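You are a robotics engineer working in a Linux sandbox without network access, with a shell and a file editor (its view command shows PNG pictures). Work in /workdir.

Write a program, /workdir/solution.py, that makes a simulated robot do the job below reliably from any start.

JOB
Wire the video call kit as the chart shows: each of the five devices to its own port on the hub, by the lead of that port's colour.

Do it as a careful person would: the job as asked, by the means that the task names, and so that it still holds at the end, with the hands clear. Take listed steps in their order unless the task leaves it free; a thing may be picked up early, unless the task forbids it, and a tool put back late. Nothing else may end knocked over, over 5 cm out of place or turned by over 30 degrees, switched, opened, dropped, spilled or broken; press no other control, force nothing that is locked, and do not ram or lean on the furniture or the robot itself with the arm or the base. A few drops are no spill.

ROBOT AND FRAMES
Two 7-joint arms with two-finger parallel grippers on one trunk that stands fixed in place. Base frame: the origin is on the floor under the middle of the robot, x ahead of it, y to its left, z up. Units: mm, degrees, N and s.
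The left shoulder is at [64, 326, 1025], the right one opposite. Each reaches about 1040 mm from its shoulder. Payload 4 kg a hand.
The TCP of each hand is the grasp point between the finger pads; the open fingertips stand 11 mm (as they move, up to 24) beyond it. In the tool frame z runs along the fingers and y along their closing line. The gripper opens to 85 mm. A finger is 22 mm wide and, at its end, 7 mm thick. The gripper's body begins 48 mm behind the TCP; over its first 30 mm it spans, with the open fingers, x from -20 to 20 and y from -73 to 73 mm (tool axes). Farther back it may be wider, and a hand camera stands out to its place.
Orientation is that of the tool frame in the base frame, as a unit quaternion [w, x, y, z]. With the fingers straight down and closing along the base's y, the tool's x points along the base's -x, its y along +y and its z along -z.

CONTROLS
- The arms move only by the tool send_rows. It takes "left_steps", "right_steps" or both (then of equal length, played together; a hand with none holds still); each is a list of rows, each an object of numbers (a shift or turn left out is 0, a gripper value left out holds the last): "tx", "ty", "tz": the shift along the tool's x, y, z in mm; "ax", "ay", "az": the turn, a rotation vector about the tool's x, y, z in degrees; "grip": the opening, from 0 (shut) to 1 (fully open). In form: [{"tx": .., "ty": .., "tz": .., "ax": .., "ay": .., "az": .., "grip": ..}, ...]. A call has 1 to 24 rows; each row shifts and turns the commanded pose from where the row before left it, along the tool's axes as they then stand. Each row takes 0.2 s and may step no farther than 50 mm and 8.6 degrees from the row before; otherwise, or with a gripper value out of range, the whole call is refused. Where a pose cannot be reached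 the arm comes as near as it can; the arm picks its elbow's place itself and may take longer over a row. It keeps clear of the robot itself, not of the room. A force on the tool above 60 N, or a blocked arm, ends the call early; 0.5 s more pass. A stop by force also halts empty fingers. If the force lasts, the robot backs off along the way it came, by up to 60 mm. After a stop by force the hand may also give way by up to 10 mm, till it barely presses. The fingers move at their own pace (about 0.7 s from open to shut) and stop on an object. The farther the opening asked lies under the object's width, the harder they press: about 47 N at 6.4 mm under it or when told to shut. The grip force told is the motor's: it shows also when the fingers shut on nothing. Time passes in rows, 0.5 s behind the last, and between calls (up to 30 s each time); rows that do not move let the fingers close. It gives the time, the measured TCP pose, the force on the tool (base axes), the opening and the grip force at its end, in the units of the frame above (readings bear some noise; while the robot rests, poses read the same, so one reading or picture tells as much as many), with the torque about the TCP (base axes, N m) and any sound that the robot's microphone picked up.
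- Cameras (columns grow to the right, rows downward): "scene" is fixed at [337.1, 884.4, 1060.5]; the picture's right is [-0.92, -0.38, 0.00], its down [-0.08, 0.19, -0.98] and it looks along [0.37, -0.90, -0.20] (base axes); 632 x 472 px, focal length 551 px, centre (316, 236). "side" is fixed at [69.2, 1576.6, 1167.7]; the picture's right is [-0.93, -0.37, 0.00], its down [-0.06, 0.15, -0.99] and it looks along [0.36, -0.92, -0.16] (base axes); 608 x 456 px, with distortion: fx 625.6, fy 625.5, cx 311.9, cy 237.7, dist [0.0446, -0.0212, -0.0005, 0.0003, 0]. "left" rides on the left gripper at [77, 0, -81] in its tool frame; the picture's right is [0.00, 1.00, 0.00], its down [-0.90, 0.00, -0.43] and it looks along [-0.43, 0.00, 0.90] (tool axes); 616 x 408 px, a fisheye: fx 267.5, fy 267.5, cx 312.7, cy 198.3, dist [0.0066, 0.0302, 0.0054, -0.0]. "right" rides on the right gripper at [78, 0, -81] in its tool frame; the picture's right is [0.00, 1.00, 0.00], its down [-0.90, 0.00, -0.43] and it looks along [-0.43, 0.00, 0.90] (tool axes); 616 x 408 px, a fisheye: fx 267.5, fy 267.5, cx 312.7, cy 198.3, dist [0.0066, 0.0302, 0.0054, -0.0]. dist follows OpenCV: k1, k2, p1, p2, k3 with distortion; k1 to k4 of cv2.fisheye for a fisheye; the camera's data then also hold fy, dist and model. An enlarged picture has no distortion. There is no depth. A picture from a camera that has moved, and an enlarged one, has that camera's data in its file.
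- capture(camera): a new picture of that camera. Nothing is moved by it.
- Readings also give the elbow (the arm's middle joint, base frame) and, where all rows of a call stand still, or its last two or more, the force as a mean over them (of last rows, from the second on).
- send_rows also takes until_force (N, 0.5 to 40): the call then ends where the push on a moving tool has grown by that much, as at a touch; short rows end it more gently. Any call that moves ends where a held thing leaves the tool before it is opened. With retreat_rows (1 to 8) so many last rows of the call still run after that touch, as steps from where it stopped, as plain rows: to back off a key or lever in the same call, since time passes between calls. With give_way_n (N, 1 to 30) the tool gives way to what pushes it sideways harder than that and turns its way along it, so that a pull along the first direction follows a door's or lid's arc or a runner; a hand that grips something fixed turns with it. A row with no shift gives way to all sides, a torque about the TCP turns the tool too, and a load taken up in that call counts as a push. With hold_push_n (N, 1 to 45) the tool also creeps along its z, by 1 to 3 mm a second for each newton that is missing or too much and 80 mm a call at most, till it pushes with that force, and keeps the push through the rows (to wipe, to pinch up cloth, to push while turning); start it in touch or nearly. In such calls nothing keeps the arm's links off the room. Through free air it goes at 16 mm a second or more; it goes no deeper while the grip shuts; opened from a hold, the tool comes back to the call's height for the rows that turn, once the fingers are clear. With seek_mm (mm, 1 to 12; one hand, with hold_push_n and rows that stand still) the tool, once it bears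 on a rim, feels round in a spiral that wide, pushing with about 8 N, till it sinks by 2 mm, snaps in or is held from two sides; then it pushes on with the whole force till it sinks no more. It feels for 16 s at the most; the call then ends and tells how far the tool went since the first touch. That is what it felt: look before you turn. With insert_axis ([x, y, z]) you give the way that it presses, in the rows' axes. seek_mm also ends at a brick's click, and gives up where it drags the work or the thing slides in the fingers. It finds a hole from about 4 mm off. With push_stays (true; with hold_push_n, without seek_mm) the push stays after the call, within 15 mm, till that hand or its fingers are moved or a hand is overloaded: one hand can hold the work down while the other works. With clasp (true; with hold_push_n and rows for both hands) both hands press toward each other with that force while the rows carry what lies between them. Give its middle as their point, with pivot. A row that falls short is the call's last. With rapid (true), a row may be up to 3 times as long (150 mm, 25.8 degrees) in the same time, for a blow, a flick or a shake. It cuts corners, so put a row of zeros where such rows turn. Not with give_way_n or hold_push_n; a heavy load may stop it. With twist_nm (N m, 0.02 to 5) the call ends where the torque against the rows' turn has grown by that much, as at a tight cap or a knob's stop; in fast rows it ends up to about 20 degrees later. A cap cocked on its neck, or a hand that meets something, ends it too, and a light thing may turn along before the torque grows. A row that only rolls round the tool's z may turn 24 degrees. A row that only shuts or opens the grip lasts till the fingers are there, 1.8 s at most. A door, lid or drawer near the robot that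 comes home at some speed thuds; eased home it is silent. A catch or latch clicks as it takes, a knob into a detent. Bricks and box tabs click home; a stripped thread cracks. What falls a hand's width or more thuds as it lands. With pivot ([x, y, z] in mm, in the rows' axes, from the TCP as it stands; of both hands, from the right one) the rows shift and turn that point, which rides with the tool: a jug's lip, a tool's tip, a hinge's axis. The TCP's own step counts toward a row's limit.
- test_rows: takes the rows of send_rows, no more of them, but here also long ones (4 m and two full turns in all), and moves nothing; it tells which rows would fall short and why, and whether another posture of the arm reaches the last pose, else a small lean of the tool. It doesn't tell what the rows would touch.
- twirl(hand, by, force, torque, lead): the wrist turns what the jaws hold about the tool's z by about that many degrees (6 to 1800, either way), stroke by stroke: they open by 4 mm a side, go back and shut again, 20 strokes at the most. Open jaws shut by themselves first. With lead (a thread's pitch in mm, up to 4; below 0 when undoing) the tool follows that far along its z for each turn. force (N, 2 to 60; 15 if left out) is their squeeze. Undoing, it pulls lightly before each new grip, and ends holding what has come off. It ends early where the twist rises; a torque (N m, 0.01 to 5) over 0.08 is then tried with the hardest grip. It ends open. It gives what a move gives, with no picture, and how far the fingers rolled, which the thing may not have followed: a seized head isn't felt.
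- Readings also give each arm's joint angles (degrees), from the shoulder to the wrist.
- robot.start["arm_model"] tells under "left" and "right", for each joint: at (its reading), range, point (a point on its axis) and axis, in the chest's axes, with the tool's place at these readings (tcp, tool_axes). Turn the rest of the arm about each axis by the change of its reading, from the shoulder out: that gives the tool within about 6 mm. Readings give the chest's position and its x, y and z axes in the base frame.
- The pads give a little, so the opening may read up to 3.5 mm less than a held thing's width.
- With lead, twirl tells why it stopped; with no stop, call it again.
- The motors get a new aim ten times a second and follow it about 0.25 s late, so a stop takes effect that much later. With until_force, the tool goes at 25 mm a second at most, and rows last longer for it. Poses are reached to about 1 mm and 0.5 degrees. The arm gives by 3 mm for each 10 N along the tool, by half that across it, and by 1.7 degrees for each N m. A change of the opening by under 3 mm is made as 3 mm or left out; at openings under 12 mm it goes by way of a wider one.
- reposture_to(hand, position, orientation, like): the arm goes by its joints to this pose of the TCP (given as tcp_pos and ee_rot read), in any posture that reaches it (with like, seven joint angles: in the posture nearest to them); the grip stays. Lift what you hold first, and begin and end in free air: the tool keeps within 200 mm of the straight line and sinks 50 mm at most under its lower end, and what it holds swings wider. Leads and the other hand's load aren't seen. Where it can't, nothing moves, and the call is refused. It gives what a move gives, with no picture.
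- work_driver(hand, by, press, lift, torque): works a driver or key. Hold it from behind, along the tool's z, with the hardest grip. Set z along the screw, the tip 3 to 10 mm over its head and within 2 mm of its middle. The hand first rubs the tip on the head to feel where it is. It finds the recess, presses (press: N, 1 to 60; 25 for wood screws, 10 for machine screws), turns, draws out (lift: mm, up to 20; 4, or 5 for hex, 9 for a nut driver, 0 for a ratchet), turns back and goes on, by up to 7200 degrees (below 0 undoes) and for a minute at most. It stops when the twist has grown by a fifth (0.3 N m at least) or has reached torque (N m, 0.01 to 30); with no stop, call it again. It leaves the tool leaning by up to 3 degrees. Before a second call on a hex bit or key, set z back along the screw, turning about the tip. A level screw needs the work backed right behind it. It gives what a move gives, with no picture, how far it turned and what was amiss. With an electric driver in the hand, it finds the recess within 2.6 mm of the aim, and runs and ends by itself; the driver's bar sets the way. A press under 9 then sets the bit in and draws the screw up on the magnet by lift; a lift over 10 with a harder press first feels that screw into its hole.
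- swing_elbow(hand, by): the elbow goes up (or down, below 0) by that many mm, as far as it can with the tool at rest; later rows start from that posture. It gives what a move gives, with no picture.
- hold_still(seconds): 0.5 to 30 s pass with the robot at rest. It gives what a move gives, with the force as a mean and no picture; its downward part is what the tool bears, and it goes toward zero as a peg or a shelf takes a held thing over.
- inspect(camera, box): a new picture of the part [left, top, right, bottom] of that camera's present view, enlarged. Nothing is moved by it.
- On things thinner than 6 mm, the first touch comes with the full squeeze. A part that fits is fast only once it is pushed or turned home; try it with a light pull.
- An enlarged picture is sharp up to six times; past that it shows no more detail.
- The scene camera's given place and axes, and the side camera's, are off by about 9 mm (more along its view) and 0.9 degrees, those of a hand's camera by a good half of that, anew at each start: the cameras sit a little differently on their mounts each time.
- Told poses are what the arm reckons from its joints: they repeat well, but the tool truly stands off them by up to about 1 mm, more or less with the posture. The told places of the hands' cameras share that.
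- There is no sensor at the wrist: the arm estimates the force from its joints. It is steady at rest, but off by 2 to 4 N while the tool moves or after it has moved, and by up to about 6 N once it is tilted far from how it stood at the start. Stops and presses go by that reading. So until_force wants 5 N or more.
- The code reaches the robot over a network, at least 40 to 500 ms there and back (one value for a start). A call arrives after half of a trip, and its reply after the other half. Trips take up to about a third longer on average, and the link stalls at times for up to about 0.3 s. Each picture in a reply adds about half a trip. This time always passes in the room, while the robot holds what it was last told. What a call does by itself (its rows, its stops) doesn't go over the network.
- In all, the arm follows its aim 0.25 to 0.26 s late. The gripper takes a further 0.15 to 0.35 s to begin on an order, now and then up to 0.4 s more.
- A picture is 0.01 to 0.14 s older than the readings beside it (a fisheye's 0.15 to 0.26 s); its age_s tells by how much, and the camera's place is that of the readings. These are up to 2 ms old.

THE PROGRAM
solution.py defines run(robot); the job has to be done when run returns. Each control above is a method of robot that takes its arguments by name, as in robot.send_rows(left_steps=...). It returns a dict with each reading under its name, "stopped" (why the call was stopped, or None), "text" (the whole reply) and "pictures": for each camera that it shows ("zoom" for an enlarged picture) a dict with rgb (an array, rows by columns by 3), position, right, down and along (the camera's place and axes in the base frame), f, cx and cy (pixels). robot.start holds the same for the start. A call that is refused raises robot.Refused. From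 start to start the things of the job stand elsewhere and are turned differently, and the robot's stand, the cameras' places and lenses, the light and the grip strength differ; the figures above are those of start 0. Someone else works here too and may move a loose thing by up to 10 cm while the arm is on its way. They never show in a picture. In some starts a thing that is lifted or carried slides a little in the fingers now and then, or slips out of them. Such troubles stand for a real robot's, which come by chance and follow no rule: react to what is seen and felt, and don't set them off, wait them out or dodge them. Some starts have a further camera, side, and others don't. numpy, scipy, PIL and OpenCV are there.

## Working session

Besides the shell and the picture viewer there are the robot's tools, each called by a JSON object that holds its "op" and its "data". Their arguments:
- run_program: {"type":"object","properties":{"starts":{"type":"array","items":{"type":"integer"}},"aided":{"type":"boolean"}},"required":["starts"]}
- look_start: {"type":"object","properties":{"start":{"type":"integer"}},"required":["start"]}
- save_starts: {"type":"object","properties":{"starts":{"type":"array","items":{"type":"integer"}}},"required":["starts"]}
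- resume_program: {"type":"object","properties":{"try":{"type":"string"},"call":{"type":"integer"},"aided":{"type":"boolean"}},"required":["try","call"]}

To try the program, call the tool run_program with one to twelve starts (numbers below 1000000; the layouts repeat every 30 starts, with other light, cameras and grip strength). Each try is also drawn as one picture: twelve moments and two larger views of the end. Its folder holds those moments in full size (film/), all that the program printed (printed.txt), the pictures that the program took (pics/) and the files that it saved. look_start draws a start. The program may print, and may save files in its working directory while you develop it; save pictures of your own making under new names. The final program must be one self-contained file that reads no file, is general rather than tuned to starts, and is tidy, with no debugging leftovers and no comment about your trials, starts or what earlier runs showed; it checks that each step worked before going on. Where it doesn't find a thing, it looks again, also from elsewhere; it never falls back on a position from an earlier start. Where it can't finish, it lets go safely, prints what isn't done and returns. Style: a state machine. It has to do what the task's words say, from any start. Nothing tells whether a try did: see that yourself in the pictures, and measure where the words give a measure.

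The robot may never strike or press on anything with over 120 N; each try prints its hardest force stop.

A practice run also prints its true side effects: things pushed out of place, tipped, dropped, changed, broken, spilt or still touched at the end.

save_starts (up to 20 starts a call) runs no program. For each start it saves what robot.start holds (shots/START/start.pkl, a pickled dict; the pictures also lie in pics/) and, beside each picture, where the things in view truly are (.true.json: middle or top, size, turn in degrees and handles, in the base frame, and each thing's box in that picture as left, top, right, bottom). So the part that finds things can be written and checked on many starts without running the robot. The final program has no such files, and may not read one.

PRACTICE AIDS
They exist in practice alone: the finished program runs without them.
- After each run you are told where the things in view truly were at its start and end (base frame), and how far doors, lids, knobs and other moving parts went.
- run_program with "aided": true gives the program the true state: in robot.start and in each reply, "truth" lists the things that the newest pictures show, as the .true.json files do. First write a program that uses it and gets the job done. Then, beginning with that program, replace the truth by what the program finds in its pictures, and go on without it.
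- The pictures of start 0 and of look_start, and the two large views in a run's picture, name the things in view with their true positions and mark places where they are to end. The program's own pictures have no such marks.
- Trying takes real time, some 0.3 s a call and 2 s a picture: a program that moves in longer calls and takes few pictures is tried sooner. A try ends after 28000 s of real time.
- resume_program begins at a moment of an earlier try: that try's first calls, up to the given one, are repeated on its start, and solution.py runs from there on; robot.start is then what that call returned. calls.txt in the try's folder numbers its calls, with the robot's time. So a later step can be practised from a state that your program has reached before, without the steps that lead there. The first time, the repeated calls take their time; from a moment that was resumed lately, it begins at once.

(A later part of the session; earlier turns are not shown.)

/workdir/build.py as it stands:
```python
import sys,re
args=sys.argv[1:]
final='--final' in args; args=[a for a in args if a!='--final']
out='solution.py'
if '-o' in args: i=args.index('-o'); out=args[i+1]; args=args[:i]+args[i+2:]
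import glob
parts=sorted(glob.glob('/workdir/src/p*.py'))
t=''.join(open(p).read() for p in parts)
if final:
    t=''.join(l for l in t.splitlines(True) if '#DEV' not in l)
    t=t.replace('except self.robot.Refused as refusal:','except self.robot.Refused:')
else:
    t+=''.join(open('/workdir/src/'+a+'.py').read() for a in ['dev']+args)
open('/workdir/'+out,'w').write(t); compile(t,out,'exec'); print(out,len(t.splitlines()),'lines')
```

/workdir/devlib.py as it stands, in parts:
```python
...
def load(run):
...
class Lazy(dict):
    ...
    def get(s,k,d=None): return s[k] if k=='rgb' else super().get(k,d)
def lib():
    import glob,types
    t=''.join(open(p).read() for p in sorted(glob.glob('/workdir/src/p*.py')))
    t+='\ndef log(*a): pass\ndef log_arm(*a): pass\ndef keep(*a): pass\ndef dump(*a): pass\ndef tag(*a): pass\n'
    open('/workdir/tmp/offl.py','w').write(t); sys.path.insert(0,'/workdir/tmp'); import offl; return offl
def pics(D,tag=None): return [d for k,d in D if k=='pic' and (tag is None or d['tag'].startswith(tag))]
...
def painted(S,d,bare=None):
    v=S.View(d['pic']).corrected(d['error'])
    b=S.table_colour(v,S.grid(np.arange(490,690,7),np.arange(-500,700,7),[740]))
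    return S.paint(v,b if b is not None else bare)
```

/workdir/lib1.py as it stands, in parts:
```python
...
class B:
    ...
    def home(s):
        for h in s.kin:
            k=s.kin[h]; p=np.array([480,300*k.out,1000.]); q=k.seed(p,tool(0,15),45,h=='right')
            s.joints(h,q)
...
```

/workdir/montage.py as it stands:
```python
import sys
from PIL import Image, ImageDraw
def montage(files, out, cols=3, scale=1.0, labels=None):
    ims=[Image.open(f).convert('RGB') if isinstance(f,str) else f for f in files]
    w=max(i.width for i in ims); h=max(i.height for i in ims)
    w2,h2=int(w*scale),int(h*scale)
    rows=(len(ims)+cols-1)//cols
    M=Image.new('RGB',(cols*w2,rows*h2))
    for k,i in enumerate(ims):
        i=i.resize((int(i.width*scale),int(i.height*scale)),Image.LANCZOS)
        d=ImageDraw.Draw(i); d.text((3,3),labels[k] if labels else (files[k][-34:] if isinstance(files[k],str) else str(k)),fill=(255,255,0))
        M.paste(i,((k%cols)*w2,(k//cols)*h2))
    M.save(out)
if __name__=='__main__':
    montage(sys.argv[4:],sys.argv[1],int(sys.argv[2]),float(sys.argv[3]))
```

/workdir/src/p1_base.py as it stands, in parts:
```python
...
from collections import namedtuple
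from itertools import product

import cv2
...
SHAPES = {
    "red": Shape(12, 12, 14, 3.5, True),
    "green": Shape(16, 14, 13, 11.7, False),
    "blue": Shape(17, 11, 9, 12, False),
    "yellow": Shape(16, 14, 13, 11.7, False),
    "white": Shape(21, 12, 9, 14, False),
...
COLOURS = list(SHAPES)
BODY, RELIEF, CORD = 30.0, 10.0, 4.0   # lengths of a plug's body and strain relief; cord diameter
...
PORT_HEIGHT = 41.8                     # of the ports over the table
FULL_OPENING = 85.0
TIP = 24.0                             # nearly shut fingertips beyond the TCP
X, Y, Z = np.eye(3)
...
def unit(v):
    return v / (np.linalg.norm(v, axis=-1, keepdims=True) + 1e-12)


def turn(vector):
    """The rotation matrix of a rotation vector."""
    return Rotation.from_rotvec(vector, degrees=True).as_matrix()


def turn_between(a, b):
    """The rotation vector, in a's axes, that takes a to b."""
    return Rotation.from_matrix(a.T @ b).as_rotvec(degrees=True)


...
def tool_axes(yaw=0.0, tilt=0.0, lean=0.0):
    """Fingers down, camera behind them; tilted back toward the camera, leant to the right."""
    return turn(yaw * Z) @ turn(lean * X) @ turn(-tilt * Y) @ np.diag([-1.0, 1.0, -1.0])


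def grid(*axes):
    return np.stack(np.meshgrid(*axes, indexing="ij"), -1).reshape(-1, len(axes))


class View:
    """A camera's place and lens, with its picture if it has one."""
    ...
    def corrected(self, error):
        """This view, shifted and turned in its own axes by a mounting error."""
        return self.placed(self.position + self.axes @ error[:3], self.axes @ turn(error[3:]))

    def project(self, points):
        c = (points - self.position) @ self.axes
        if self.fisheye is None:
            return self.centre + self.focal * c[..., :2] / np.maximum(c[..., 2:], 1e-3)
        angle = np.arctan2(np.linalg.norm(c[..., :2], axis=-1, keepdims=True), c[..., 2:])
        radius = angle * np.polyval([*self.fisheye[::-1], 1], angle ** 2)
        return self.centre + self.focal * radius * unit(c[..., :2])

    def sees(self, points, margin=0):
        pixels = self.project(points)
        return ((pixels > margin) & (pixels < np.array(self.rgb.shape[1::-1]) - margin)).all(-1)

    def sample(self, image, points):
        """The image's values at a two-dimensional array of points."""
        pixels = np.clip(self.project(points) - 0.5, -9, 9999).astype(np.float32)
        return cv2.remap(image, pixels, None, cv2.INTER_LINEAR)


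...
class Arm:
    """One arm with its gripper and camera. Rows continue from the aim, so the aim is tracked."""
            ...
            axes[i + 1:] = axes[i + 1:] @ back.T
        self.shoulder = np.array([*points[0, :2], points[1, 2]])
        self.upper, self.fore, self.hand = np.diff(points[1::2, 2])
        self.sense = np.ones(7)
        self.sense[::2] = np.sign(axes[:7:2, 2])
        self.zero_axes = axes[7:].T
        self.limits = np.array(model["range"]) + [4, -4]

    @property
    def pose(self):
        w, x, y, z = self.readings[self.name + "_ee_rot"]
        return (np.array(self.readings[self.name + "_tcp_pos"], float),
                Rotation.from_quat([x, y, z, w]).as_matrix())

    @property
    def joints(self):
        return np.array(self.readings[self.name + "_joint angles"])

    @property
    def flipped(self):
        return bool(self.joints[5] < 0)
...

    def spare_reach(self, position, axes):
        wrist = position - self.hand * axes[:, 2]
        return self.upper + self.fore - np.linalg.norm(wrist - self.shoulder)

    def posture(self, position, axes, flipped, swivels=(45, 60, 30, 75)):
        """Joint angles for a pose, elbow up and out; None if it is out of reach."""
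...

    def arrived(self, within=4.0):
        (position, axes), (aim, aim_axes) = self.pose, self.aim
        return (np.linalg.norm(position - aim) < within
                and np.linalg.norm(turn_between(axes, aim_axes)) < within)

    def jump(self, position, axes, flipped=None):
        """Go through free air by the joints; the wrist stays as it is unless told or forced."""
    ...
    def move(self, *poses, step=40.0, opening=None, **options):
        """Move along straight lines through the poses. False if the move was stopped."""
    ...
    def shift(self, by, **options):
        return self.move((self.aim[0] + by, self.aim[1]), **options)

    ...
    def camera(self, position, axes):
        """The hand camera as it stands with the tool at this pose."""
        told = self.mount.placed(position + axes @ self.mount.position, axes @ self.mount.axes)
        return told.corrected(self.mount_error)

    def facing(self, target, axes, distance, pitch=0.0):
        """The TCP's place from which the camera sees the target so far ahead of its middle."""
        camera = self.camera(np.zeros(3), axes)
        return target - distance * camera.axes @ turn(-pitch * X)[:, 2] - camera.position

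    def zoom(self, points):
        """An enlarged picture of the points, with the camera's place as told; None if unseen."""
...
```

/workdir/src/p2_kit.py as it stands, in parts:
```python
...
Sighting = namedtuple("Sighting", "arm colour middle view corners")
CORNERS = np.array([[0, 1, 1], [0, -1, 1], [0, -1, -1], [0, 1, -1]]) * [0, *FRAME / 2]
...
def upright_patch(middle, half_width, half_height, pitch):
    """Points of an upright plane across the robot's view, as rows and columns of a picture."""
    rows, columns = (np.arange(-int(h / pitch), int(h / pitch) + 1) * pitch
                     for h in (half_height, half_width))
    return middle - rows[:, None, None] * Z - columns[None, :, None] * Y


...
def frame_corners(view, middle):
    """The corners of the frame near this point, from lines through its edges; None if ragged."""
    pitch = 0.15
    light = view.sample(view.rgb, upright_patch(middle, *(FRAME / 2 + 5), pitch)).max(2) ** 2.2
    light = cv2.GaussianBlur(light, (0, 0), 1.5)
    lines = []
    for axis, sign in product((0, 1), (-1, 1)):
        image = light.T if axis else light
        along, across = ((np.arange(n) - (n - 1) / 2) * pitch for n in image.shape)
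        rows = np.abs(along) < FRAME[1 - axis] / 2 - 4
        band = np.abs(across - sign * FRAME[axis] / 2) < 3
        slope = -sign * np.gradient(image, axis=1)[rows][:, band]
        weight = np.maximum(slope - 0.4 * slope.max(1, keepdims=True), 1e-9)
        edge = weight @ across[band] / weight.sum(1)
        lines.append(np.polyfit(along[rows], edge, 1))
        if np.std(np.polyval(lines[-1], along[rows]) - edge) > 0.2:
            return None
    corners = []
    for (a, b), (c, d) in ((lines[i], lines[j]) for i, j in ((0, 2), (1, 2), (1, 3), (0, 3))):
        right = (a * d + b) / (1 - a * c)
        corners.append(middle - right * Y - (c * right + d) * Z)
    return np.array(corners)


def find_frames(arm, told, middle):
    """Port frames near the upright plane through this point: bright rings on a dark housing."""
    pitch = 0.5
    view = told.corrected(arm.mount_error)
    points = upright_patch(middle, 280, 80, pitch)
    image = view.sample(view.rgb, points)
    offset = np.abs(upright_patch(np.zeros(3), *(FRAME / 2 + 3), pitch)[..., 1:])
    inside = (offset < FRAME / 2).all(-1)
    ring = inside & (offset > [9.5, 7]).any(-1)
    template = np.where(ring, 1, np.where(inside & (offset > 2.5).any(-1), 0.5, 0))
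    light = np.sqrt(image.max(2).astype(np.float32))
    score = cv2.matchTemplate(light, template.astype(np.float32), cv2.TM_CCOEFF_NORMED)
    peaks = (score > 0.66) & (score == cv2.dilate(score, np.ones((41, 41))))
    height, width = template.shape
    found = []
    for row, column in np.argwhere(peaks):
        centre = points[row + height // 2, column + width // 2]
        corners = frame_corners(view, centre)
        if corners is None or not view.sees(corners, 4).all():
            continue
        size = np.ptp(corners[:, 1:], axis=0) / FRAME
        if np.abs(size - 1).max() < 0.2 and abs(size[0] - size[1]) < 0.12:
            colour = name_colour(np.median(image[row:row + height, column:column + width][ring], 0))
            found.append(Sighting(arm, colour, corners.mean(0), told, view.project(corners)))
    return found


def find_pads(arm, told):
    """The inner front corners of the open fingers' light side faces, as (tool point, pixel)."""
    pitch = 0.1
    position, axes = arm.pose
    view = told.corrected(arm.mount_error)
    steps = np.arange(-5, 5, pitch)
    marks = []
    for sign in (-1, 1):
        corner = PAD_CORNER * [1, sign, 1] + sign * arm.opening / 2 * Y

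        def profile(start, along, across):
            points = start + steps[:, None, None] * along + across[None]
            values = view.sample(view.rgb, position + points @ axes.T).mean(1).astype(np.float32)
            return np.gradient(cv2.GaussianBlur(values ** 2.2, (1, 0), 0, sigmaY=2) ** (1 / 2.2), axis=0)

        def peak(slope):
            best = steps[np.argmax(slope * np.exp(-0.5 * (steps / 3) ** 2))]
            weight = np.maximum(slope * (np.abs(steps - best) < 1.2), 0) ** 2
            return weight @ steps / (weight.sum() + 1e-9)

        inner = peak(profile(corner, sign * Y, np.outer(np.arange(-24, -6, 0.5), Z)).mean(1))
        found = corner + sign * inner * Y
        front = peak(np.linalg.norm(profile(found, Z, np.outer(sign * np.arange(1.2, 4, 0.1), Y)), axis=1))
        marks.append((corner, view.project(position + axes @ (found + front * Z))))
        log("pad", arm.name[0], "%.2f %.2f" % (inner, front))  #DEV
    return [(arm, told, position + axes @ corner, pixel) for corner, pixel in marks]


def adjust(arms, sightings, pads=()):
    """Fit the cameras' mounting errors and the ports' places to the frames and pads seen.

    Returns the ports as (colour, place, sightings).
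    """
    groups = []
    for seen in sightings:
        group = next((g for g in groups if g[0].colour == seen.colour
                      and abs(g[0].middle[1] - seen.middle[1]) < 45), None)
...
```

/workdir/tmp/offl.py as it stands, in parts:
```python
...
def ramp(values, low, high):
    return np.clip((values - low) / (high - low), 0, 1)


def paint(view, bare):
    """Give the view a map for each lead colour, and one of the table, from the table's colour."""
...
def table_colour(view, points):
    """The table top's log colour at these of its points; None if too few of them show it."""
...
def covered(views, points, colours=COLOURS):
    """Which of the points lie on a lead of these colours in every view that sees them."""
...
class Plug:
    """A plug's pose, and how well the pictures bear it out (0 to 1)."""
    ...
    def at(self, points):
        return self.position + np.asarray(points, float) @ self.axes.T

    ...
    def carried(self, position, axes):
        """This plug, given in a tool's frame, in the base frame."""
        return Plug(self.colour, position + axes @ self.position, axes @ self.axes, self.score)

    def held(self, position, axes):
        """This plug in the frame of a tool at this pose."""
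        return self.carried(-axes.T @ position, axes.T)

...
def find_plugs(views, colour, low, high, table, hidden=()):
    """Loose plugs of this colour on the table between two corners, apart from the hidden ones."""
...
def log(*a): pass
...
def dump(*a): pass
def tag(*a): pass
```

View /workdir/tmp/m.png

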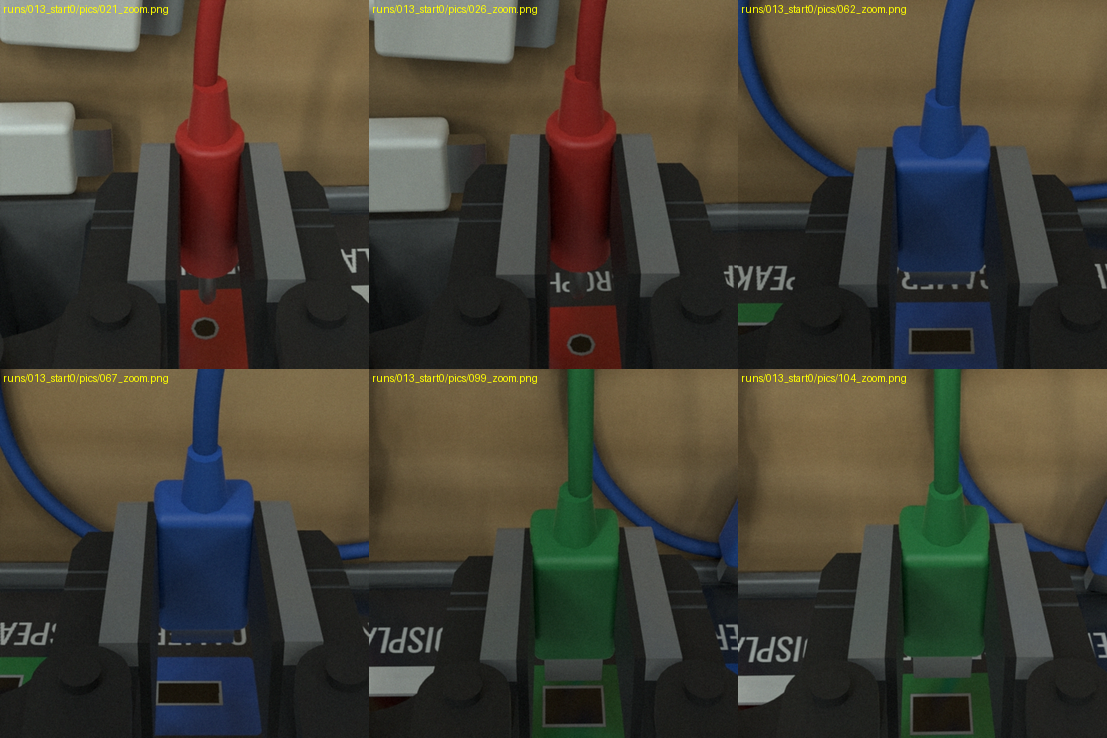

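```bash
cd /workdir && cp -r src src_old1 && python3 - <<'EOF'
import re
p='src/p2_kit.py'; t=open(p).read()
t=t.replace('''        lines.append(np.polyfit(along[rows], edge, 1))
        if np.std(np.polyval(lines[-1], along[rows]) - edge) > 0.2:
            return None
''','''        good = np.abs(edge - np.median(edge)) < 0.45
        if good.mean() < 0.7:
            return None
        lines.append(np.polyfit(along[rows][good], edge[good], 1))
''')
t=t.replace('''            found.append(Sighting(arm, colour, corners.mean(0), told, view.project(corners)))
''','''            place = view.position + (corners.mean(0) - view.position) / size.mean()
            found.append(Sighting(arm, colour, place, told, view.project(corners)))
''')
t=t[:t.index('def adjust(')]+'''def find_hole(view, port):
    """The middle of the port's dark opening, on the plane of its face; None if it doesn't show."""
    pitch, width = 0.1, SHAPES[port.colour].nose_width
    points = upright_patch(port.place, width / 2 + 5, 9, pitch)
    light = cv2.GaussianBlur(view.sample(view.rgb, points).max(2).astype(np.float32), (0, 0), 1.5)
    offset = np.abs(points - port.place)
    core = (offset[..., 1] < 2.5) & (offset[..., 2] < 2.5)
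    dark, bright = np.percentile(light[core], 10), np.percentile(light[offset[..., 1] < 4], 75)
    _, labels, boxes, middles = cv2.connectedComponentsWithStats(
        (light < 0.6 * dark + 0.4 * bright).astype(np.uint8))
    for label in set(labels[core]) - {0}:
        left, top, across, high, _ = boxes[label]
        enclosed = min(left, top) > 0 and left + across < light.shape[1] and top + high < light.shape[0]
        if enclosed and abs(across * pitch - width) < 2 and high * pitch > 2.5:
            return points[0, 0] - pitch * (middles[label][0] * Y + middles[label][1] * Z)
    return None


class Port:
    def __init__(self, colour, place):
        self.colour, self.place, self.wired = colour, place, False


class Kit:
    """The row of ports. Fitting it to what was seen also finds the cameras' mounting errors."""

    def __init__(self, arms, sightings, pads=()):
        firsts, pictures = [], {}
        for seen in sightings:
            alike = [first.colour == seen.colour and abs(first.middle[1] - seen.middle[1]) < 45
                     for first in firsts]
            if not any(alike):
                firsts.append(seen)
            pictures.setdefault((seen.arm, seen.view), []).append(([*alike, True].index(True), seen.corners))

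        def row(values):
            axes = turn(values[12] * Z)
            return axes, values[13] * X + values[14] * Z + np.outer(values[15:], axes[:, 1])

        def misfit(values):
            errors = dict(zip(arms, values[:12].reshape(2, 6)))
            axes, places = row(values)
            parts = [values[:12] / np.tile([5, 5, 5, 0.6, 0.6, 0.6], 2), values[12:13] / 5]
            for (arm, told), frames in pictures.items():
                numbers, pixels = zip(*frames)
                corners = places[list(numbers), None] + CORNERS @ axes.T
                scale = np.linalg.norm(corners - told.position, axis=2, keepdims=True) / told.focal
                gaps = (told.corrected(errors[arm]).project(corners) - pixels) * scale
                common = gaps.mean((0, 1))
                parts += [common / 0.5, (gaps - common).ravel() / 0.4]
            for arm, told, point, pixel in pads:
                scale = np.linalg.norm(point - told.position) / told.focal
                parts.append((told.corrected(errors[arm]).project(point) - pixel) * scale / 0.15)
            return np.concatenate(parts)

        middles = np.array([first.middle for first in firsts])
        guess = np.r_[arms[0].mount_error, arms[1].mount_error, 0, np.median(middles, 0)[::2], middles[:, 1]]
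        fit = least_squares(misfit, guess, loss="soft_l1", f_scale=1.5, max_nfev=40)
        for arm, error in zip(arms, fit.x[:12].reshape(2, 6)):
            arm.mount_error = error
        self.axes, places = row(fit.x)
        self.ports = sorted((Port(first.colour, place) for first, place in zip(firsts, places)),
                            key=lambda port: port.place[1])
        self.inward = self.axes[:, 0]
        self.table = fit.x[14] - PORT_HEIGHT
        log("kit", len(sightings), np.round(fit.x[:15], 2).tolist(), "rms %.2f" % np.std(fit.fun[13:]), [(p.colour[0], round(p.place[1], 1)) for p in self.ports])  #DEV

    @property
    def complete(self):
        return all(len(self.pair(colour)) == 2 for colour in COLOURS)

    def pair(self, colour):
        return [port for port in self.ports if port.colour == colour]

    def mate(self, port):
        return next(other for other in self.pair(port.colour) if other is not port)

    def cord(self, colour):
        """About how long this lead's cord is."""
        first, second = self.pair(colour)
        return second.place[1] - first.place[1] + SLACK

    def spot(self, gap, y, height=0.0):
        """The point so far in front of the faces and so high over the table."""
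        first = self.ports[0].place
        return first + (y - first[1]) * self.axes[:, 1] - gap * self.inward + (height - PORT_HEIGHT) * Z

    def gap(self, points):
        return (self.ports[0].place - points) @ self.inward

    def seat(self, port):
        """A plug that is home in this port."""
        return Plug(port.colour, port.place - BODY / 2 * self.inward, self.axes)
'''
open(p,'w').write(t)
p='src/p1_base.py'; t=open(p).read()
t=t.replace('''FULL_OPENING = 85.0
''','''KIT_HEIGHT = 135.0                     # of the tallest front among the devices
SLACK = 210.0                          # by which a cord is longer than the way between its ports
FULL_OPENING = 85.0
''')
t=t.replace("from itertools import product\n","from enum import Enum, auto\nfrom itertools import product\n")
t=t.replace('''    def spare_reach(self''','''    @property
    def heard(self):
        return str(self.readings.get("heard", ""))

    def spare_reach(self''')
t=t.replace('''    def arrived(self''','''    def can_follow(self, poses, flipped):
        """Whether the arm reaches all along these poses with its wrist this way round."""
        if any(self.spare_reach(*pose) < 12 for pose in poses):
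            return False
        last = None
        for (position, axes), (goal, goal_axes) in zip(poses, poses[1:]):
            rotation = turn_between(axes, goal_axes)
            for share in np.linspace(0, 1, int(np.linalg.norm(rotation) / 25) + 2):
                angles = self.posture(position + share * (goal - position),
                                      axes @ turn(share * rotation), flipped)
                if angles is None or (last is not None and np.abs(angles - last).max() > 180):
                    return False
                last = angles
        return True

    def arrived(self''')
open(p,'w').write(t)
EOF
cat > src/p4_plan.py <<'EOF'


# ---------------------------------------------------------------- planning

Grip = namedtuple("Grip", "position axes opening held cost")
Plan = namedtuple("Plan", "arm flipped plug grip port landing cost")
STANDOFF = 32.0     # of the nose from the port, where the camera sees both
BLOCKED = 30.0      # the cost from which on a grip is likely to catch another cord
ARCH = 150.0        # how far a wired cord bows out beyond its plugs


def in_gripper(points, opening, margin):
    """Which of these points of the tool frame lie within the outline of the hand and its camera."""
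    x, y, z = points.T
    depths = [-200, -100, -80, -64, -40, -17, 11, TIP]
    half = opening / 2
    thick = np.interp(z, depths, [45, 45, 38, 20, 20, 19, 14, 11])
    wide = np.interp(z, depths, [45, 50, 62, 62 + half / 3, half + 42, half + 30, half + 14, half + 7.5])
    hand = (np.abs(x) < thick + margin) & (np.abs(y) < wide + margin) & (z < TIP)
    return hand | ((x > 0) & (x < 102 + margin) & (np.abs(y) < 25 + margin) & (z < -56 + margin))


class Scene:
    """The kit and the loose plugs, with the pictures that show the cords."""

    def __init__(self, kit, views, plugs):
        self.kit, self.views, self.plugs = kit, views, plugs

    def solids(self, plug):
        """Points on what the hand must not touch near this plug."""
        kit = self.kit
        ys = np.arange(kit.ports[0].place[1] - 75, kit.ports[-1].place[1] + 60, 8)
        ys = ys[np.abs(ys - plug.position[1]) < 160]
        heights = np.arange(0, KIT_HEIGHT, 6)
        points = [[kit.spot(7 * (height < 6), y, height) for height in heights] for y in ys]
        others = [kit.seat(port) for port in kit.ports if port.wired]
        others += [other for other in self.plugs if np.linalg.norm(other.position - plug.position) > 10]
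        points += [other.at(grid(np.arange(-20, 21, 5), [-0.5, 0.5], [-0.3, 0.5])
                            * [1, other.shape.width, other.shape.height]) for other in others]
        return np.concatenate(points)

    def cords(self, plug):
        """Points on other leads near this plug: those that lie on the table, and raised ones."""
        colours = [colour for colour in COLOURS if colour != plug.colour]
        level = self.kit.table + CORD / 2
        around = grid(np.arange(-30, 21, 2), np.arange(-40, 41, 2), [0]) @ turn(plug.yaw * Z).T
        low = around + [*plug.position[:2], level]
        high = np.concatenate([low + height * Z for height in range(6, 50, 6)])
        views = [view for view in self.views if view.sees(plug.position)]
        high = high[covered(views, high, colours)]
        if len(high):
            eye = views[0].position
            behind = eye + (high - eye) * ((level - eye[2]) / (high[:, 2:] - eye[2]))
            high = high[~covered(views, behind, colours)]
        return low[covered(views, low, colours)], high

    def grips(self, plug):
        """The ways to take the plug by its sides without striking anything, the best first."""
        solids, (low, high) = self.solids(plug), self.cords(plug)
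        floor = max(self.kit.table, plug.position[2] - plug.shape.height / 2 - 3)
        grips = []
        for tilt, lean, back, spare in product((15, 8, 25, 33), (0, 7, -7, 14, -14), (2, 6, 10), (12, 5)):
            axes, opening = tool_axes(plug.yaw, tilt + plug.pitch, lean), plug.shape.width + spare
            position = plug.at(-back * X) - TIP * axes[:, 2]
            position += axes[:, 2] * (floor - lowest_tip(position, axes, opening)) / axes[2, 2]
            if in_gripper((solids - position) @ axes, opening, 2.5).any():
                continue
            cost = (abs(tilt - 15) / 4 + (back - 2) / 2 + 3 * (spare < 12)
                    + (lean / 7) ** 2 * (0.5 if plug.shape.round else 3))
            x, y, _ = np.abs((low - position) @ axes).T
            pinched = (x < 13) & (y < opening / 2 - 1) & (y > plug.shape.width / 2 + 1)
            cost += 2 * pinched.sum() + 0.15 * ((x < 13) & (y < opening / 2 + 9)).sum()
            raised = (high - position) @ axes
            raised = np.abs(raised[in_gripper(raised, opening, 1)])
            cost += 0.3 * len(raised) + 3 * (raised[:, 1] < opening / 2).sum()
            grips.append(Grip(position, axes, opening, squared(plug.held(position, axes)), cost))
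        return sorted(grips, key=lambda grip: grip.cost)

    def clutter(self, spot, colour):
        """The share of the table round this spot that isn't bare, this lead apart."""
        points = spot + grid(np.arange(-40, 41, 4), np.arange(-52, 53, 4), [0])
        bare = np.zeros(len(points))
        for view in self.views:
            shares = [view.sample(view.maps[name], points[None])[0] for name in ("table", colour)]
            bare = np.maximum(bare, sum(shares))
        near = np.exp(-0.5 * (np.linalg.norm(points - spot, axis=1) / 30) ** 2)
        return float(np.average(bare < 0.5, weights=near))

    def cover(self, colour, usable):
        """How likely this lead, once wired, leaves another with no plug free to be taken."""
        first, second = (port.place[1] for port in self.kit.pair(colour))
        arch = np.array([self.kit.spot(BODY + RELIEF + ARCH * np.sin(a), y)
                         for a in np.linspace(0, np.pi, 40)
                         for y in [(first + second + np.cos(a) * (first - second)) / 2]])
        risk = 0.0
        for other in set(COLOURS) - {colour}:
            gaps = [np.linalg.norm(arch - plug.position, axis=1).min()
                    for plug in usable if plug.colour == other]
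            risk += np.exp(-0.5 * (max(gaps) / 40) ** 2) if gaps else 0
        return risk


def lowest_tip(position, axes, opening):
    return (position + grid([-11, 11], [-1, 1], [TIP]) * [1, opening / 2 + 7.5, 1] @ axes.T)[:, 2].min()


def squared(held):
    """The held plug as the flat pads leave it: midway between them and square to them."""
    nose = unit(held.axes[:, 0] * [1, 0, 1])
    return Plug(held.colour, held.position * [1, 0, 1], np.array([nose, Y, np.cross(nose, Y)]).T)


def before(kit, place, held, standoff):
    """The tool's pose that holds the plug straight before this place, so far off."""
    axes = kit.axes @ held.axes.T
    return place - standoff * kit.inward - axes @ held.tip, axes


def route(kit, grip, port, landing):
    """The poses from the grip to the port, in legs.

    With a landing, the whole lead is lifted clear of the others and its free plug is laid there.
    """
    position, axes = before(kit, port.place, grip.held, STANDOFF)
    lifted = (grip.position - 90 * grip.axes[:, 2], grip.axes)
    arrival = [(position - 15 * kit.inward + 50 * Z, axes), (position, axes)]
    if landing is None:
        return [[lifted], arrival]
    upright = kit.axes @ tool_axes(0, 70)
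    touch = landing + (kit.cord(port.colour) + 50) * Z + 25 * kit.inward - upright @ grip.held.position
    top = touch + 60 * Z
    onward = unit((arrival[0][0] - touch) * [1, 1, 0])
    return [[lifted, (np.array([top[0], grip.position[1], top[2]]), upright)],
            [(top, upright), (touch, upright), (touch + 110 * (onward - Z), upright), arrival[0]],
            arrival[1:]]


def first_reachable(kit, arm, grips, port, landing):
    """The first of these grips that the arm can carry through, with the wrist's way; or None."""
    tried = set()
    for grip in grips:
        if grip.axes.tobytes() in tried:
            continue
        tried.add(grip.axes.tobytes())
        poses = [(grip.position, grip.axes), *sum(route(kit, grip, port, landing), []),
                 before(kit, port.place, grip.held, -25)]
        for flipped in (arm.side < 0, arm.side > 0):
            if arm.can_follow(poses, flipped):
                return grip, flipped
    return None


def landings(scene, arms, port):
    """Spots for the free plug, from which an arm gets it to the other port, with their costs."""
    kit = scene.kit
    here, there = port.place[1], kit.mate(port).place[1]
    toward = np.sign(there - here)
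    axes = tool_axes(90 * toward, 15)
    able = [arm for arm in arms if arm.spare_reach(kit.mate(port).place, tool_axes(0, 25)) > 30]
    spots = []
    for gap, way in product((105, 125, 145), np.arange(60, kit.cord(port.colour) - 100, 25)):
        spot = kit.spot(gap, here + toward * way)
        if any(arm.spare_reach(spot + TIP * Z, axes) > 50 for arm in able):
            cost = 60 * scene.clutter(spot, port.colour) + abs(spot[1] - there) / 40 + abs(gap - 125) / 20
            spots.append((cost, spot))
    return sorted(spots, key=lambda entry: entry[0])


def plans(scene, arms, barred):
    """The next moves that are possible, the best first."""
    kit = scene.kit
    grips = {plug: [] if plug in barred else scene.grips(plug) for plug in scene.plugs}
    usable = [plug for plug in scene.plugs if grips[plug] and grips[plug][0].cost < BLOCKED]
    found = []
    for port in (port for port in kit.ports if not port.wired):
        mate = kit.mate(port)
        lead = [plug for plug in scene.plugs if plug.colour == port.colour]
        cost = -20 if mate.wired else 15 * scene.cover(port.colour, usable)
        spots = [] if mate.wired else landings(scene, arms, port)
        for plug, arm in product(lead, arms):
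            ways = [(0, None)] if mate.wired else [(extra + 10, spot) for extra, spot in spots]
            other = next((other for other in lead if other is not plug and other in usable), None)
            if other and not mate.wired and can_stay(kit, arms, plug, port, other, grips[other]):
                ways.insert(0, (grips[other][0].cost, None))
            if first_reachable(kit, arm, grips[plug], port, None) is None:
                continue
            for extra, landing in ways:
                way = first_reachable(kit, arm, grips[plug], port, landing)
                if way:
                    strain = 6 * ramp(arm.spare_reach(*before(kit, port.place, way[0].held, 0)), 150, 30)
                    found.append(Plan(arm, way[1], plug, way[0], port, landing,
                                      cost + extra + way[0].cost + strain))
                    break
    return sorted(found, key=lambda plan: plan.cost)


def can_stay(kit, arms, plug, port, other, other_grips):
    """Whether the other plug can lie where it is meanwhile, and the cord ends without a loop."""
    mate = kit.mate(port)
    on_left = (plug.position - other.position) @ plug.axes[:, 1] > 0
    return (on_left == (port.place[1] > mate.place[1])
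            and np.linalg.norm(other.position - port.place) < kit.cord(port.colour) - 90
            and np.linalg.norm((other.position - port.place + 50 * kit.inward)[:2]) > 60
            and any(first_reachable(kit, arm, other_grips, mate, None) for arm in arms))
EOF
cat > src/p5_job.py <<'EOF'


# ---------------------------------------------------------------- the job

class State(Enum):
    FIND_KIT = auto()
    CALIBRATE = auto()
    SURVEY = auto()
    CHOOSE = auto()
    LOOK = auto()
    GRASP = auto()
    CARRY = auto()
    AIM = auto()
    INSERT = auto()
    RELEASE = auto()
    SET_DOWN = auto()
    FINISH = auto()
    DONE = auto()


TRAVEL_HEIGHT = 1040.0
SEARCH = [(0, 0), (0, 1.6), (0, -1.6), (1.6, 0), (-1.6, 0), (0, 3), (0, -3), (1.6, 1.6), (-1.6, -1.6)]


class Job:
    """Each state is a method that does one step, checks it, and returns the next state."""

    def __init__(self, robot):
        self.arms = [Arm(robot, name, robot.start) for name in ("left", "right")]
        self.sightings, self.kit, self.bare = [], None, {}
        self.scene, self.plan, self.barred = None, None, []
        self.held, self.hole = None, None
        self.moves, self.tries, self.searches = 0, 0, 0

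    def run(self):
        state = State.FIND_KIT
        while state is not State.DONE:
            log("==", state.name); tag(state.name)  #DEV
            state = getattr(self, state.name.lower())()

    # ---- getting about

    def rise(self, arm):
        position, axes = arm.aim
        if position[2] < TRAVEL_HEIGHT - 60:
            clear = position - 90 * axes[:, 2]
            arm.move((clear, axes), (np.array([min(clear[0], 600), clear[1], TRAVEL_HEIGHT]), axes))

    def park(self, arm):
        position = np.array([450.0, 480 * arm.side, TRAVEL_HEIGHT])
        if np.linalg.norm(arm.aim[0] - position) > 20:
            self.rise(arm)
            arm.jump(position, tool_axes(0, 15), arm.side < 0) or arm.jump(position, tool_axes(0, 15))

    def take_turn(self, arm):
        """Only one arm is over the table at a time."""
        self.park(next(other for other in self.arms if other is not arm))

    def look_at(self, arm, points):
        """A picture of these points, with its colours told apart."""
        view = arm.look(points)
        return view and paint(view, self.bare[arm])

    # ---- the kit

    def sight(self, arm, target, half, axes, distance, pitch=0.0):
        self.take_turn(arm)
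        if arm.jump(arm.facing(target, axes, distance, pitch), axes, arm.side < 0):
            told = arm.zoom(target + grid([0], [-half, 0, half], [-45, 45]))
            self.sightings += find_frames(arm, told, target) if told else []

    def find_kit(self):
        """Look along the table for the ten ports, and again from elsewhere while one is missing."""
        self.park(self.arms[1])
        passes = [(700, 30, 0), (700, 45, 120), (780, 15, 0), (620, 30, 120), (780, 45, 60)]
        for x, tilt, offset in passes:
            for y in np.arange(640, -600, -220) - offset:
                target = self.kit.spot(0, y, PORT_HEIGHT) if self.kit else np.array([x, y, 780.0])
                self.sight(self.arms[int(y < 60)], target, 150, tool_axes(0, tilt), 350)
            if len(self.sightings) > 3:
                self.kit = Kit(self.arms, self.sightings)
                if self.kit.complete:
                    return State.CALIBRATE
        self.kit = None
        return State.FINISH

    def calibrate(self):
        """See the hub from many sides, and the fingers, to learn how each camera sits."""
        ys = np.array([port.place[1] for port in self.kit.ports])
        pads = []
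        for arm in self.arms[::-1]:
            hub = self.kit.spot(0, np.median(ys) + 20 * arm.side, PORT_HEIGHT)
            for yaw, tilt, lean, distance, pitch in ((0, 30, 0, 520, 0), (0, 10, -30, 280, 0),
                                                     (-40, 30, 0, 280, 0), (40, 30, 0, 280, 0),
                                                     (0, 15, 20, 280, 0), (0, 20, 0, 210, 15)):
                axes = tool_axes(yaw, tilt, lean * arm.side)
                self.sight(arm, hub, min(115, 0.35 * distance), axes, distance, pitch)
            self.rise(arm)
            arm.grip(FULL_OPENING)
            if arm.jump(self.kit.spot(150, hub[1] + 300 * arm.side, 260), tool_axes(), arm.side < 0):
                position, axes = arm.pose
                pads.append((arm, arm.pose, arm.opening,
                             arm.zoom(position + grid([11], [-58, 58], [-40, 35]) @ axes.T)))
            arm.grip(40)
        Kit(self.arms, self.sightings)
        self.kit = Kit(self.arms, self.sightings, [mark for pad in pads for mark in find_pads(*pad)])
        dump("kit", dict(ports=[(p.colour, p.place) for p in self.kit.ports], axes=self.kit.axes))  #DEV
        return State.SURVEY if self.kit.complete else State.FINISH

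    # ---- choosing

    def survey(self):
        """Picture the table from above and find the loose plugs."""
        kit, views = self.kit, []
        first, last = kit.ports[0].place[1], kit.ports[-1].place[1]
        stops = list(enumerate(np.linspace(first + 15, last + 60, 4)))
        if np.linalg.norm(self.arms[0].aim[0][:2] - [450, 480]) > 20:
            stops.reverse()
        for number, y in stops:
            arm, axes = self.arms[number < 2], tool_axes(0, 5)
            self.take_turn(arm)
            self.rise(arm)
            eye = kit.spot(195 - 70 * ((number + self.searches) % 2), y + 25 * (self.searches % 3), 360)
            if not arm.jump(eye - arm.camera(np.zeros(3), axes).position, axes):
                continue
            for side in (-1, 1):
                view = arm.look(np.array([kit.spot(gap, y + side * way)
                                          for gap, way in product((-15, 125, 265), (-15, 290))]))
                bare = table_colour(view, kit.spot(0, y) + grid(np.arange(-210, -15, 7), np.arange(-300, 300, 7), [0]))
                if bare is not None:
                    self.bare[arm] = bare
                if arm in self.bare:
                    views.append(paint(view, self.bare[arm]))
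        low, high = kit.spot(260, first - 200)[:2], kit.spot(0, last + 260)[:2]
        plugs = []
        for colour in COLOURS:
            seated = [kit.seat(port) for port in kit.pair(colour) if port.wired]
            if len(seated) < 2:
                found = find_plugs(views, colour, low, high, kit.table, seated)
                plugs += [plug for plug in found if kit.gap(plug.position) > 0][:2 - len(seated)]
        for plug in plugs: log("plug", plug.colour, plug.position, "yaw %.0f pitch %.0f score %.2f" % (plug.yaw, plug.pitch, plug.score))  #DEV
        dump("scene", dict(plugs=[(p.colour, p.position, p.axes, p.score) for p in plugs], wired=[p.wired for p in kit.ports]))  #DEV
        self.scene, self.barred = Scene(kit, views, plugs), []
        return State.CHOOSE

    def choose(self):
        if all(port.wired for port in self.kit.ports) or self.moves >= 30:
            return State.FINISH
        options = plans(self.scene, self.arms, self.barred)
        for p in options[:4]: log("plan", p.arm.name, p.flipped, p.plug.colour, p.plug.position, "->", p.port.place, "landing", p.landing, "grip %.1f" % p.grip.cost, "cost %.1f" % p.cost)  #DEV
        if not options:
            self.searches += 1
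            return State.SURVEY if self.searches < 2 else State.FINISH
        self.plan = options[0]
        self.moves += 1
        return State.LOOK

    # ---- taking a plug

    def look(self):
        """Look closely at the chosen plug from two places, and plan the grip anew."""
        arm, flipped, plug, grip, port, landing, _ = self.plan
        self.take_turn(arm)
        self.rise(arm)
        above = grip.position - 110 * grip.axes[:, 2]
        aside = above + 50 * Z - 80 * self.kit.inward
        if not arm.jump(aside + 100 * Z, grip.axes, flipped):
            self.barred.append(plug)
            return State.CHOOSE
        views = []
        for position in (aside, above):
            arm.move((position, grip.axes), opening=grip.opening)
            views.append(self.look_at(arm, plug.position + grid([-55, 55], [-55, 55], [0])))
        seen = plug.fit(views, (10, 10, 6, 8, 10, 20))
        log("close", seen.position, "yaw %.1f pitch %.1f" % (seen.yaw, seen.pitch), np.round(seen.scores, 2))  #DEV
        if min(seen.scores) < 0.5:
            return State.SURVEY
        level = self.kit.table + plug.shape.height / 2
        if abs(seen.position[2] - level) < 2 and abs(seen.pitch) < 5:
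            flat = Plug(plug.colour, np.array([*seen.position[:2], level]), turn(seen.yaw * Z))
            seen = flat.fit(views, (3, 3, 0.05, 0.2, 0.1, 5), (2, 1.5))
        grips = Scene(self.kit, views, self.scene.plugs).grips(seen)
        way = first_reachable(self.kit, arm, grips, port, landing)
        if way is None or way[1] != flipped or way[0].cost > max(BLOCKED, 2 * grip.cost):
            log("barred", way and way[0].cost)  #DEV
            self.barred.append(plug)
            return State.CHOOSE
        self.plan = self.plan._replace(plug=seen, grip=way[0])
        log("grip", way[0].opening, way[0].held.position, "cost %.1f" % way[0].cost)  #DEV
        return State.GRASP

    def grasp(self):
        """Feel down to the table, shut the fingers, and check by width and by sight."""
        arm, _, plug, grip = self.plan[:4]
        down = grip.axes[:, 2]
        arm.move((grip.position - 70 * down, grip.axes), opening=grip.opening)
        arm.move((grip.position - 22 * down, grip.axes), step=15)
        touched = not arm.move((grip.position + 3 * down, grip.axes), step=2.5, until_force=6)
        short = (grip.position - arm.pose[0]) @ down
        log("touch", touched, "short %.1f" % short)  #DEV
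        if short < 6:
            arm.move((arm.aim[0] - 1.0 * touched * down, grip.axes))
            width = arm.grip(0)
            self.held = squared(plug.held(*arm.pose))
            if -3.5 < width - plug.shape.width < 1.5 and self.see_held((4, 3, 0.3, 0.3, 1, 0.3)):
                self.tries = 0
                return State.CARRY
            arm.grip(grip.opening)
        arm.shift(-60 * down, step=15)
        return State.SURVEY

    def see_held(self, spread):
        """Find the plug between the fingers; gives the picture if it is there."""
        arm = self.plan.arm
        expected = self.held.carried(*arm.pose)
        view = self.look_at(arm, expected.at(grid([-32, 68], [-20, 20], [-8, 8])))
        seen = expected.fit([view], spread, (3, 2, 1.5, 1.5))
        wide = expected.fit([view], (5, 3, 5, 0.3, 12, 0.3))  #DEV
        for name, p in (("held", seen), ("wide", wide)): log(name, p.colour, np.round(np.r_[(p.position - expected.position) @ expected.axes, turn_between(expected.axes, p.axes)], 2).tolist(), "score %.2f" % p.score, "w", arm.opening)  #DEV
        dump("held", dict(colour=seen.colour, position=expected.position, axes=expected.axes))  #DEV
        self.held = seen.held(*arm.pose)
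        return view if seen.score > 0.5 else None

    def holding(self):
        return self.plan.arm.opening > self.held.shape.width - 4.5

    def carry(self):
        arm, _, _, grip, port, landing, _ = self.plan
        legs = route(self.kit, grip._replace(held=self.held), port, landing)
        for number, leg in enumerate(legs):
            guard = {"until_force": 16} if number == 0 or landing is None else {}
            arrived = arm.move(*leg, step=14, **guard)
            if landing is not None and number == 0: arm.robot.capture(camera="scene")  #DEV
            if not self.holding():
                arm.grip(40)
                return State.SURVEY
            if not arrived or not arm.arrived():
                return State.SET_DOWN
        return State.AIM

    # ---- plugging in

    def aim(self):
        """Before the port, find both the plug and the hole in one picture."""
        arm, port = self.plan.arm, self.plan.port
        arm.move(before(self.kit, port.place, self.held, STANDOFF), step=10)
        view = self.see_held((3, 3, 0.4, 0.3, 1.5, 0.3))
        if view is None:
            return State.SET_DOWN
        hole = find_hole(view, port)
        log("hole", port.colour, None if hole is None else np.round(hole - port.place, 2).tolist())  #DEV
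        self.hole = port.place if hole is None else hole
        return State.INSERT

    def depth(self):
        return -self.kit.gap(self.held.carried(*self.plan.arm.pose).tip)

    def insert(self):
        """Touch lightly; only a nose that has entered is pushed home."""
        arm, inward, nose = self.plan.arm, self.kit.inward, self.held.shape.nose
        target = self.hole + [0, *SEARCH[self.tries]]
        position, axes = before(self.kit, target, self.held, 5)
        arm.move((position, axes), step=10)
        arm.shift(target - 5 * inward - self.held.carried(*arm.pose).tip)
        arm.shift((nose + 8) * inward, step=1.5, until_force=9)
        heard = arm.heard
        log("TOUCH", self.held.colour, self.tries, "depth %.1f" % self.depth(), "off", np.round(self.held.carried(*arm.pose).tip - self.hole, 1)[1:], heard, arm.force)  #DEV
        if self.depth() > 2.8:
            arm.shift((nose + 22 - self.depth()) * inward, step=2, until_force=40)
            heard += arm.heard
            log("PUSH", self.held.colour, "depth-nose %.1f" % (self.depth() - nose), heard, arm.force)  #DEV
            if heard or self.depth() > nose - 1:
                return State.RELEASE
        arm.shift(-(self.depth() + 6) * inward, step=4)
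        self.tries += 1
        return State.AIM if self.tries < len(SEARCH) else State.SET_DOWN

    def release(self):
        """Let go, draw back, and see that the plug sits against the face."""
        arm, port = self.plan.arm, self.plan.port
        arm.move(arm.pose)
        arm.grip(self.held.shape.width + 9)
        arm.shift(-60 * arm.aim[1][:, 2], step=12)
        seat = self.kit.seat(port)
        view = self.look_at(arm, seat.at(grid([-35, 25], [-25, 25], [-12, 12])))
        seen = seat.fit([view], (5, 2, 0.2, 0.5, 0.5, 0.5))
        log("SEAT", port.colour, np.round(seen.position - seat.position, 2).tolist(), "score %.2f" % seen.score)  #DEV
        port.wired = seen.score > 0.4
        self.searches = 0
        return State.SURVEY

    def set_down(self):
        """Lay the held plug on the table and let go of it."""
        arm, kit = self.plan.arm, self.kit
        axes = kit.axes @ self.held.axes.T
        spot = kit.spot(120, arm.pose[0][1], self.held.shape.height / 2) - axes @ self.held.position
        arm.move((spot + 40 * Z, axes), step=14, until_force=25)
        arm.shift(-42 * Z, step=3, until_force=6)
        arm.grip(self.held.shape.width + 10)
        arm.shift(-60 * arm.aim[1][:, 2], step=12)
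        return State.SURVEY

    def finish(self):
        for arm in self.arms:
            self.park(arm)
        if self.kit is None:
            print("Not done: the ten ports were not found, so nothing is wired.")
        for colour in COLOURS if self.kit else ():
            missing = sum(not port.wired for port in self.kit.pair(colour))
            if missing:
                print(f"Not done: {missing} of the {colour} lead's plugs are not in their ports.")
        return State.DONE


def run(robot):
    Job(robot).run()
EOF
python3 - <<'EOF'
p='/workdir/src/p2_kit.py'; t=open(p).read()
t=t.replace("def find_pads(arm, told):","def find_pads(arm, pose, opening, told):").replace("    position, axes = arm.pose\n    view = told","    position, axes = pose\n    view = told").replace("sign * arm.opening / 2 * Y","sign * opening / 2 * Y")
open(p,'w').write(t)
EOF
python3 build.py
cat > tmp/plan1.py <<'EOF'
from devlib import *
import glob,time
S=lib()
cal=pickle.load(open('tmp/cal2.pkl','rb'))
for run in sorted(glob.glob('runs/012*')):
    D=load(run[5:]); st=[d for k,d in D if k=='start'][0]
    arms=[S.Arm(None,n,st) for n in ('left','right')]; A={a.name:a for a in arms}
    seen=[]
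    for d in pics(D,'scan')+pics(D,'calib'):
        v=S.View(d['pic']); a=A[d['hand']]
        t=v.position+v.axes[:,2]*(705-v.position[0])/v.axes[0,2]; t[2]=782
        seen+=S.find_frames(a,v,t)
    t0=time.time(); kit=S.Kit(arms,seen); t1=time.time()
    for d in pics(D): d['error']=A[d['hand']].mount_error
    V=[painted(S,d) for d in pics(D,'survey')]
    P=sum([S.find_plugs(V,c,[470,-560],[700,760],740)[:2] for c in S.COLOURS],[]); t2=time.time()
    sc=S.Scene(kit,V,P); pl=S.plans(sc,arms,[])
    print(run,kit.complete,kit.ports[0].place,'t %.1f %.1f'%(t1-t0,time.time()-t2),' '.join('%s%d:%s'%(p.colour[0],p.position[0],'%.0f'%g[0].cost if g else '-') for p in P for g in [sc.grips(p)]))
    done=set()
    for p in pl:
        if p.plug.colour in done: continue
        done.add(p.plug.colour); print('    ',p.plug.colour,p.arm.name,p.plug.position[:2].round(),'->',round(p.port.place[1]),None if p.landing is None else p.landing[:2].round(),'%.1f %.1f'%(p.grip.cost,p.cost))
EOF
./py tmp/plan1.py
```

```text
solution.py 1264 lines
runs/012_start127 True [ 705.7 -285.9  782.9] t 0.2 0.9 r599:0 r642:2 g559:1 g516:3 b624:6 b662:19 y533:14 y574:27 w663:19 w620:3
     green left [516.  99.] -> 160 None 2.9 13.0
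     yellow left [ 533. -115.] -> 368 [581. 208.] 15.2 31.1
     blue left [625. 436.] -> 204 [581. 589.] 6.3 31.3
     white right [664. 120.] -> -286 None 19.0 31.8
     red left [599. 519.] -> 72 [561. -13.] 0.0 34.7
runs/012_start158 True [ 705.8 -385.3  782.5] t 0.2 0.8 r672:- r636:- g564:0 g606:0 b562:4 b606:2 y559:0 y517:0 w682:- w639:5
     green right [606.  42.] -> -140 None 0.0 1.4
     blue left [607. 274.] -> 104 None 2.0 9.1
     white right [639. -38.] -> -385 [ 601. -125.] 4.8 30.8
     yellow right [ 517. -204.] -> 148 [560. 208.] 2.5 38.7
runs/012_start189 True [ 704.7 -385.5  782.3] t 0.3 0.9 r579:0 r540:0 g633:0 g590:0 b687:- b643:12 y592:2 y636:9 w613:1 w653:-
     green right [634.  60.] -> -140 None 0.0 16.4
     white right [614. -25.] -> 16 [ 580. -394.] 0.6 17.6
     yellow right [ 592. -143.] -> 148 [580. 258.] 4.6 27.1
     red left [541. 438.] -> -29 [ 560. -238.] 0.0 31.7
     blue left [644. 319.] -> 400 [580. 140.] 12.0 31.8
runs/012_start220 True [ 704.6 -285.9  782.2] t 0.2 0.7 r594:0 r631:- g591:0 g549:0 b634:18 b677:- y551:0 y508:0 w684:- w640:3
     green left [549. 166.] -> 159 None 0.0 9.6
     yellow left [ 551. -106.] -> 367 [560. 258.] 1.8 20.8
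     white left [641. 119.] -> 115 [580. -44.] 3.0 31.3
     red left [595. 499.] -> 71 [ 600. -214.] 0.5 32.5
     blue left [634. 416.] -> 499 [580. 264.] 18.0 48.3
runs/012_start251 True [ 704.4 -336.5  781.8] t 0.2 0.8 r611:0 r572:0 g594:25 g552:0 b661:6 b621:7 y508:3 y551:0 w670:- w626:10
     green right [553. 121.] -> -91 [560.  94.] 0.0 17.6
     blue left [621. 302.] -> 449 None 6.9 23.3
     yellow left [ 552. -117.] -> 317 [560. 207.] 1.8 25.6
     white right [627.  34.] -> 65 [ 579. -345.] 10.5 35.8
     red left [572. 473.] -> 21 [ 600. -214.] 0.0 40.2
runs/012_start282 True [ 704.3 -235.9  781.8] t 0.1 0.6 r647:- r686:- g599:4 g555:0 b680:- b639:6 y583:0 y541:0 w610:9 w652:-
     green left [556. 187.] -> 209 None 0.0 7.8
     blue left [639. 417.] -> 253 [581. 539.] 5.5 16.8
     yellow left [583. -57.] -> 417 [560. 307.] 0.0 26.1
     white left [610. 103.] -> 165 [600. -19.] 8.7 37.6
runs/012_start313 True [ 704.7 -335.6  781.8] t 0.1 0.8 r647:4 r689:- g531:0 g573:7 b622:10 b663:8 y524:0 y566:11 w687:- w643:3
     yellow left [525. -97.] -> 198 [560. 333.] 0.3 24.9
     white right [644. 117.] -> 66 [ 560. -344.] 6.5 26.0
     red left [647. 541.] -> 22 [ 600. -213.] 3.8 26.3
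     green right [574. 162.] -> -90 None 6.8 28.1
     blue left [663. 366.] -> 154 None 7.5 37.1
runs/012_start34 True [ 704.4 -285.5  782. ] t 0.2 0.9 r522:1 r564:0 g571:0 g527:0 b640:0 b679:16 y581:1 y539:35 w676:14 w638:3
     red left [523. 391.] -> 71 None 1.1 13.5
     green left [527. 116.] -> 159 None 0.0 14.7
     blue left [640. 460.] -> 203 [580. 488.] 0.0 18.0
     white right [676. -34.] -> -285 None 14.5 25.4
     yellow left [ 539. -112.] -> 367 [580. 207.] 100.8 120.3
runs/012_start65 True [ 705.1 -335.2  782.7] t 0.2 0.7 r606:0 r647:0 g619:0 g576:0 b603:8 b647:6 y588:6 y544:0 w662:- w620:16
     green right [620.  94.] -> -90 None 0.0 9.3
     blue left [647. 356.] -> 154 None 5.5 18.8
     yellow left [ 545. -139.] -> 318 [560. 208.] 4.8 27.8
     red left [607. 508.] -> 22 [560. -63.] 0.0 35.2
     white right [620. -34.] -> 66 [ 580. -369.] 15.8 40.6
runs/012_start96 True [ 704.8 -336.6  781.9] t 0.2 0.8 r626:0 r665:2 g565:0 g522:12 b614:3 b656:8 y586:0 y544:0 w682:- w641:0
     white right [641.  88.] -> 65 [ 580. -345.] 4.5 23.7
     red left [626. 455.] -> 21 [ 560. -239.] 0.0 24.7
     yellow left [ 545. -108.] -> 317 [601. 183.] 4.8 27.9
     blue left [657. 281.] -> 153 None 7.5 28.3
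     green left [523.  67.] -> 109 None 12.0 32.6
```

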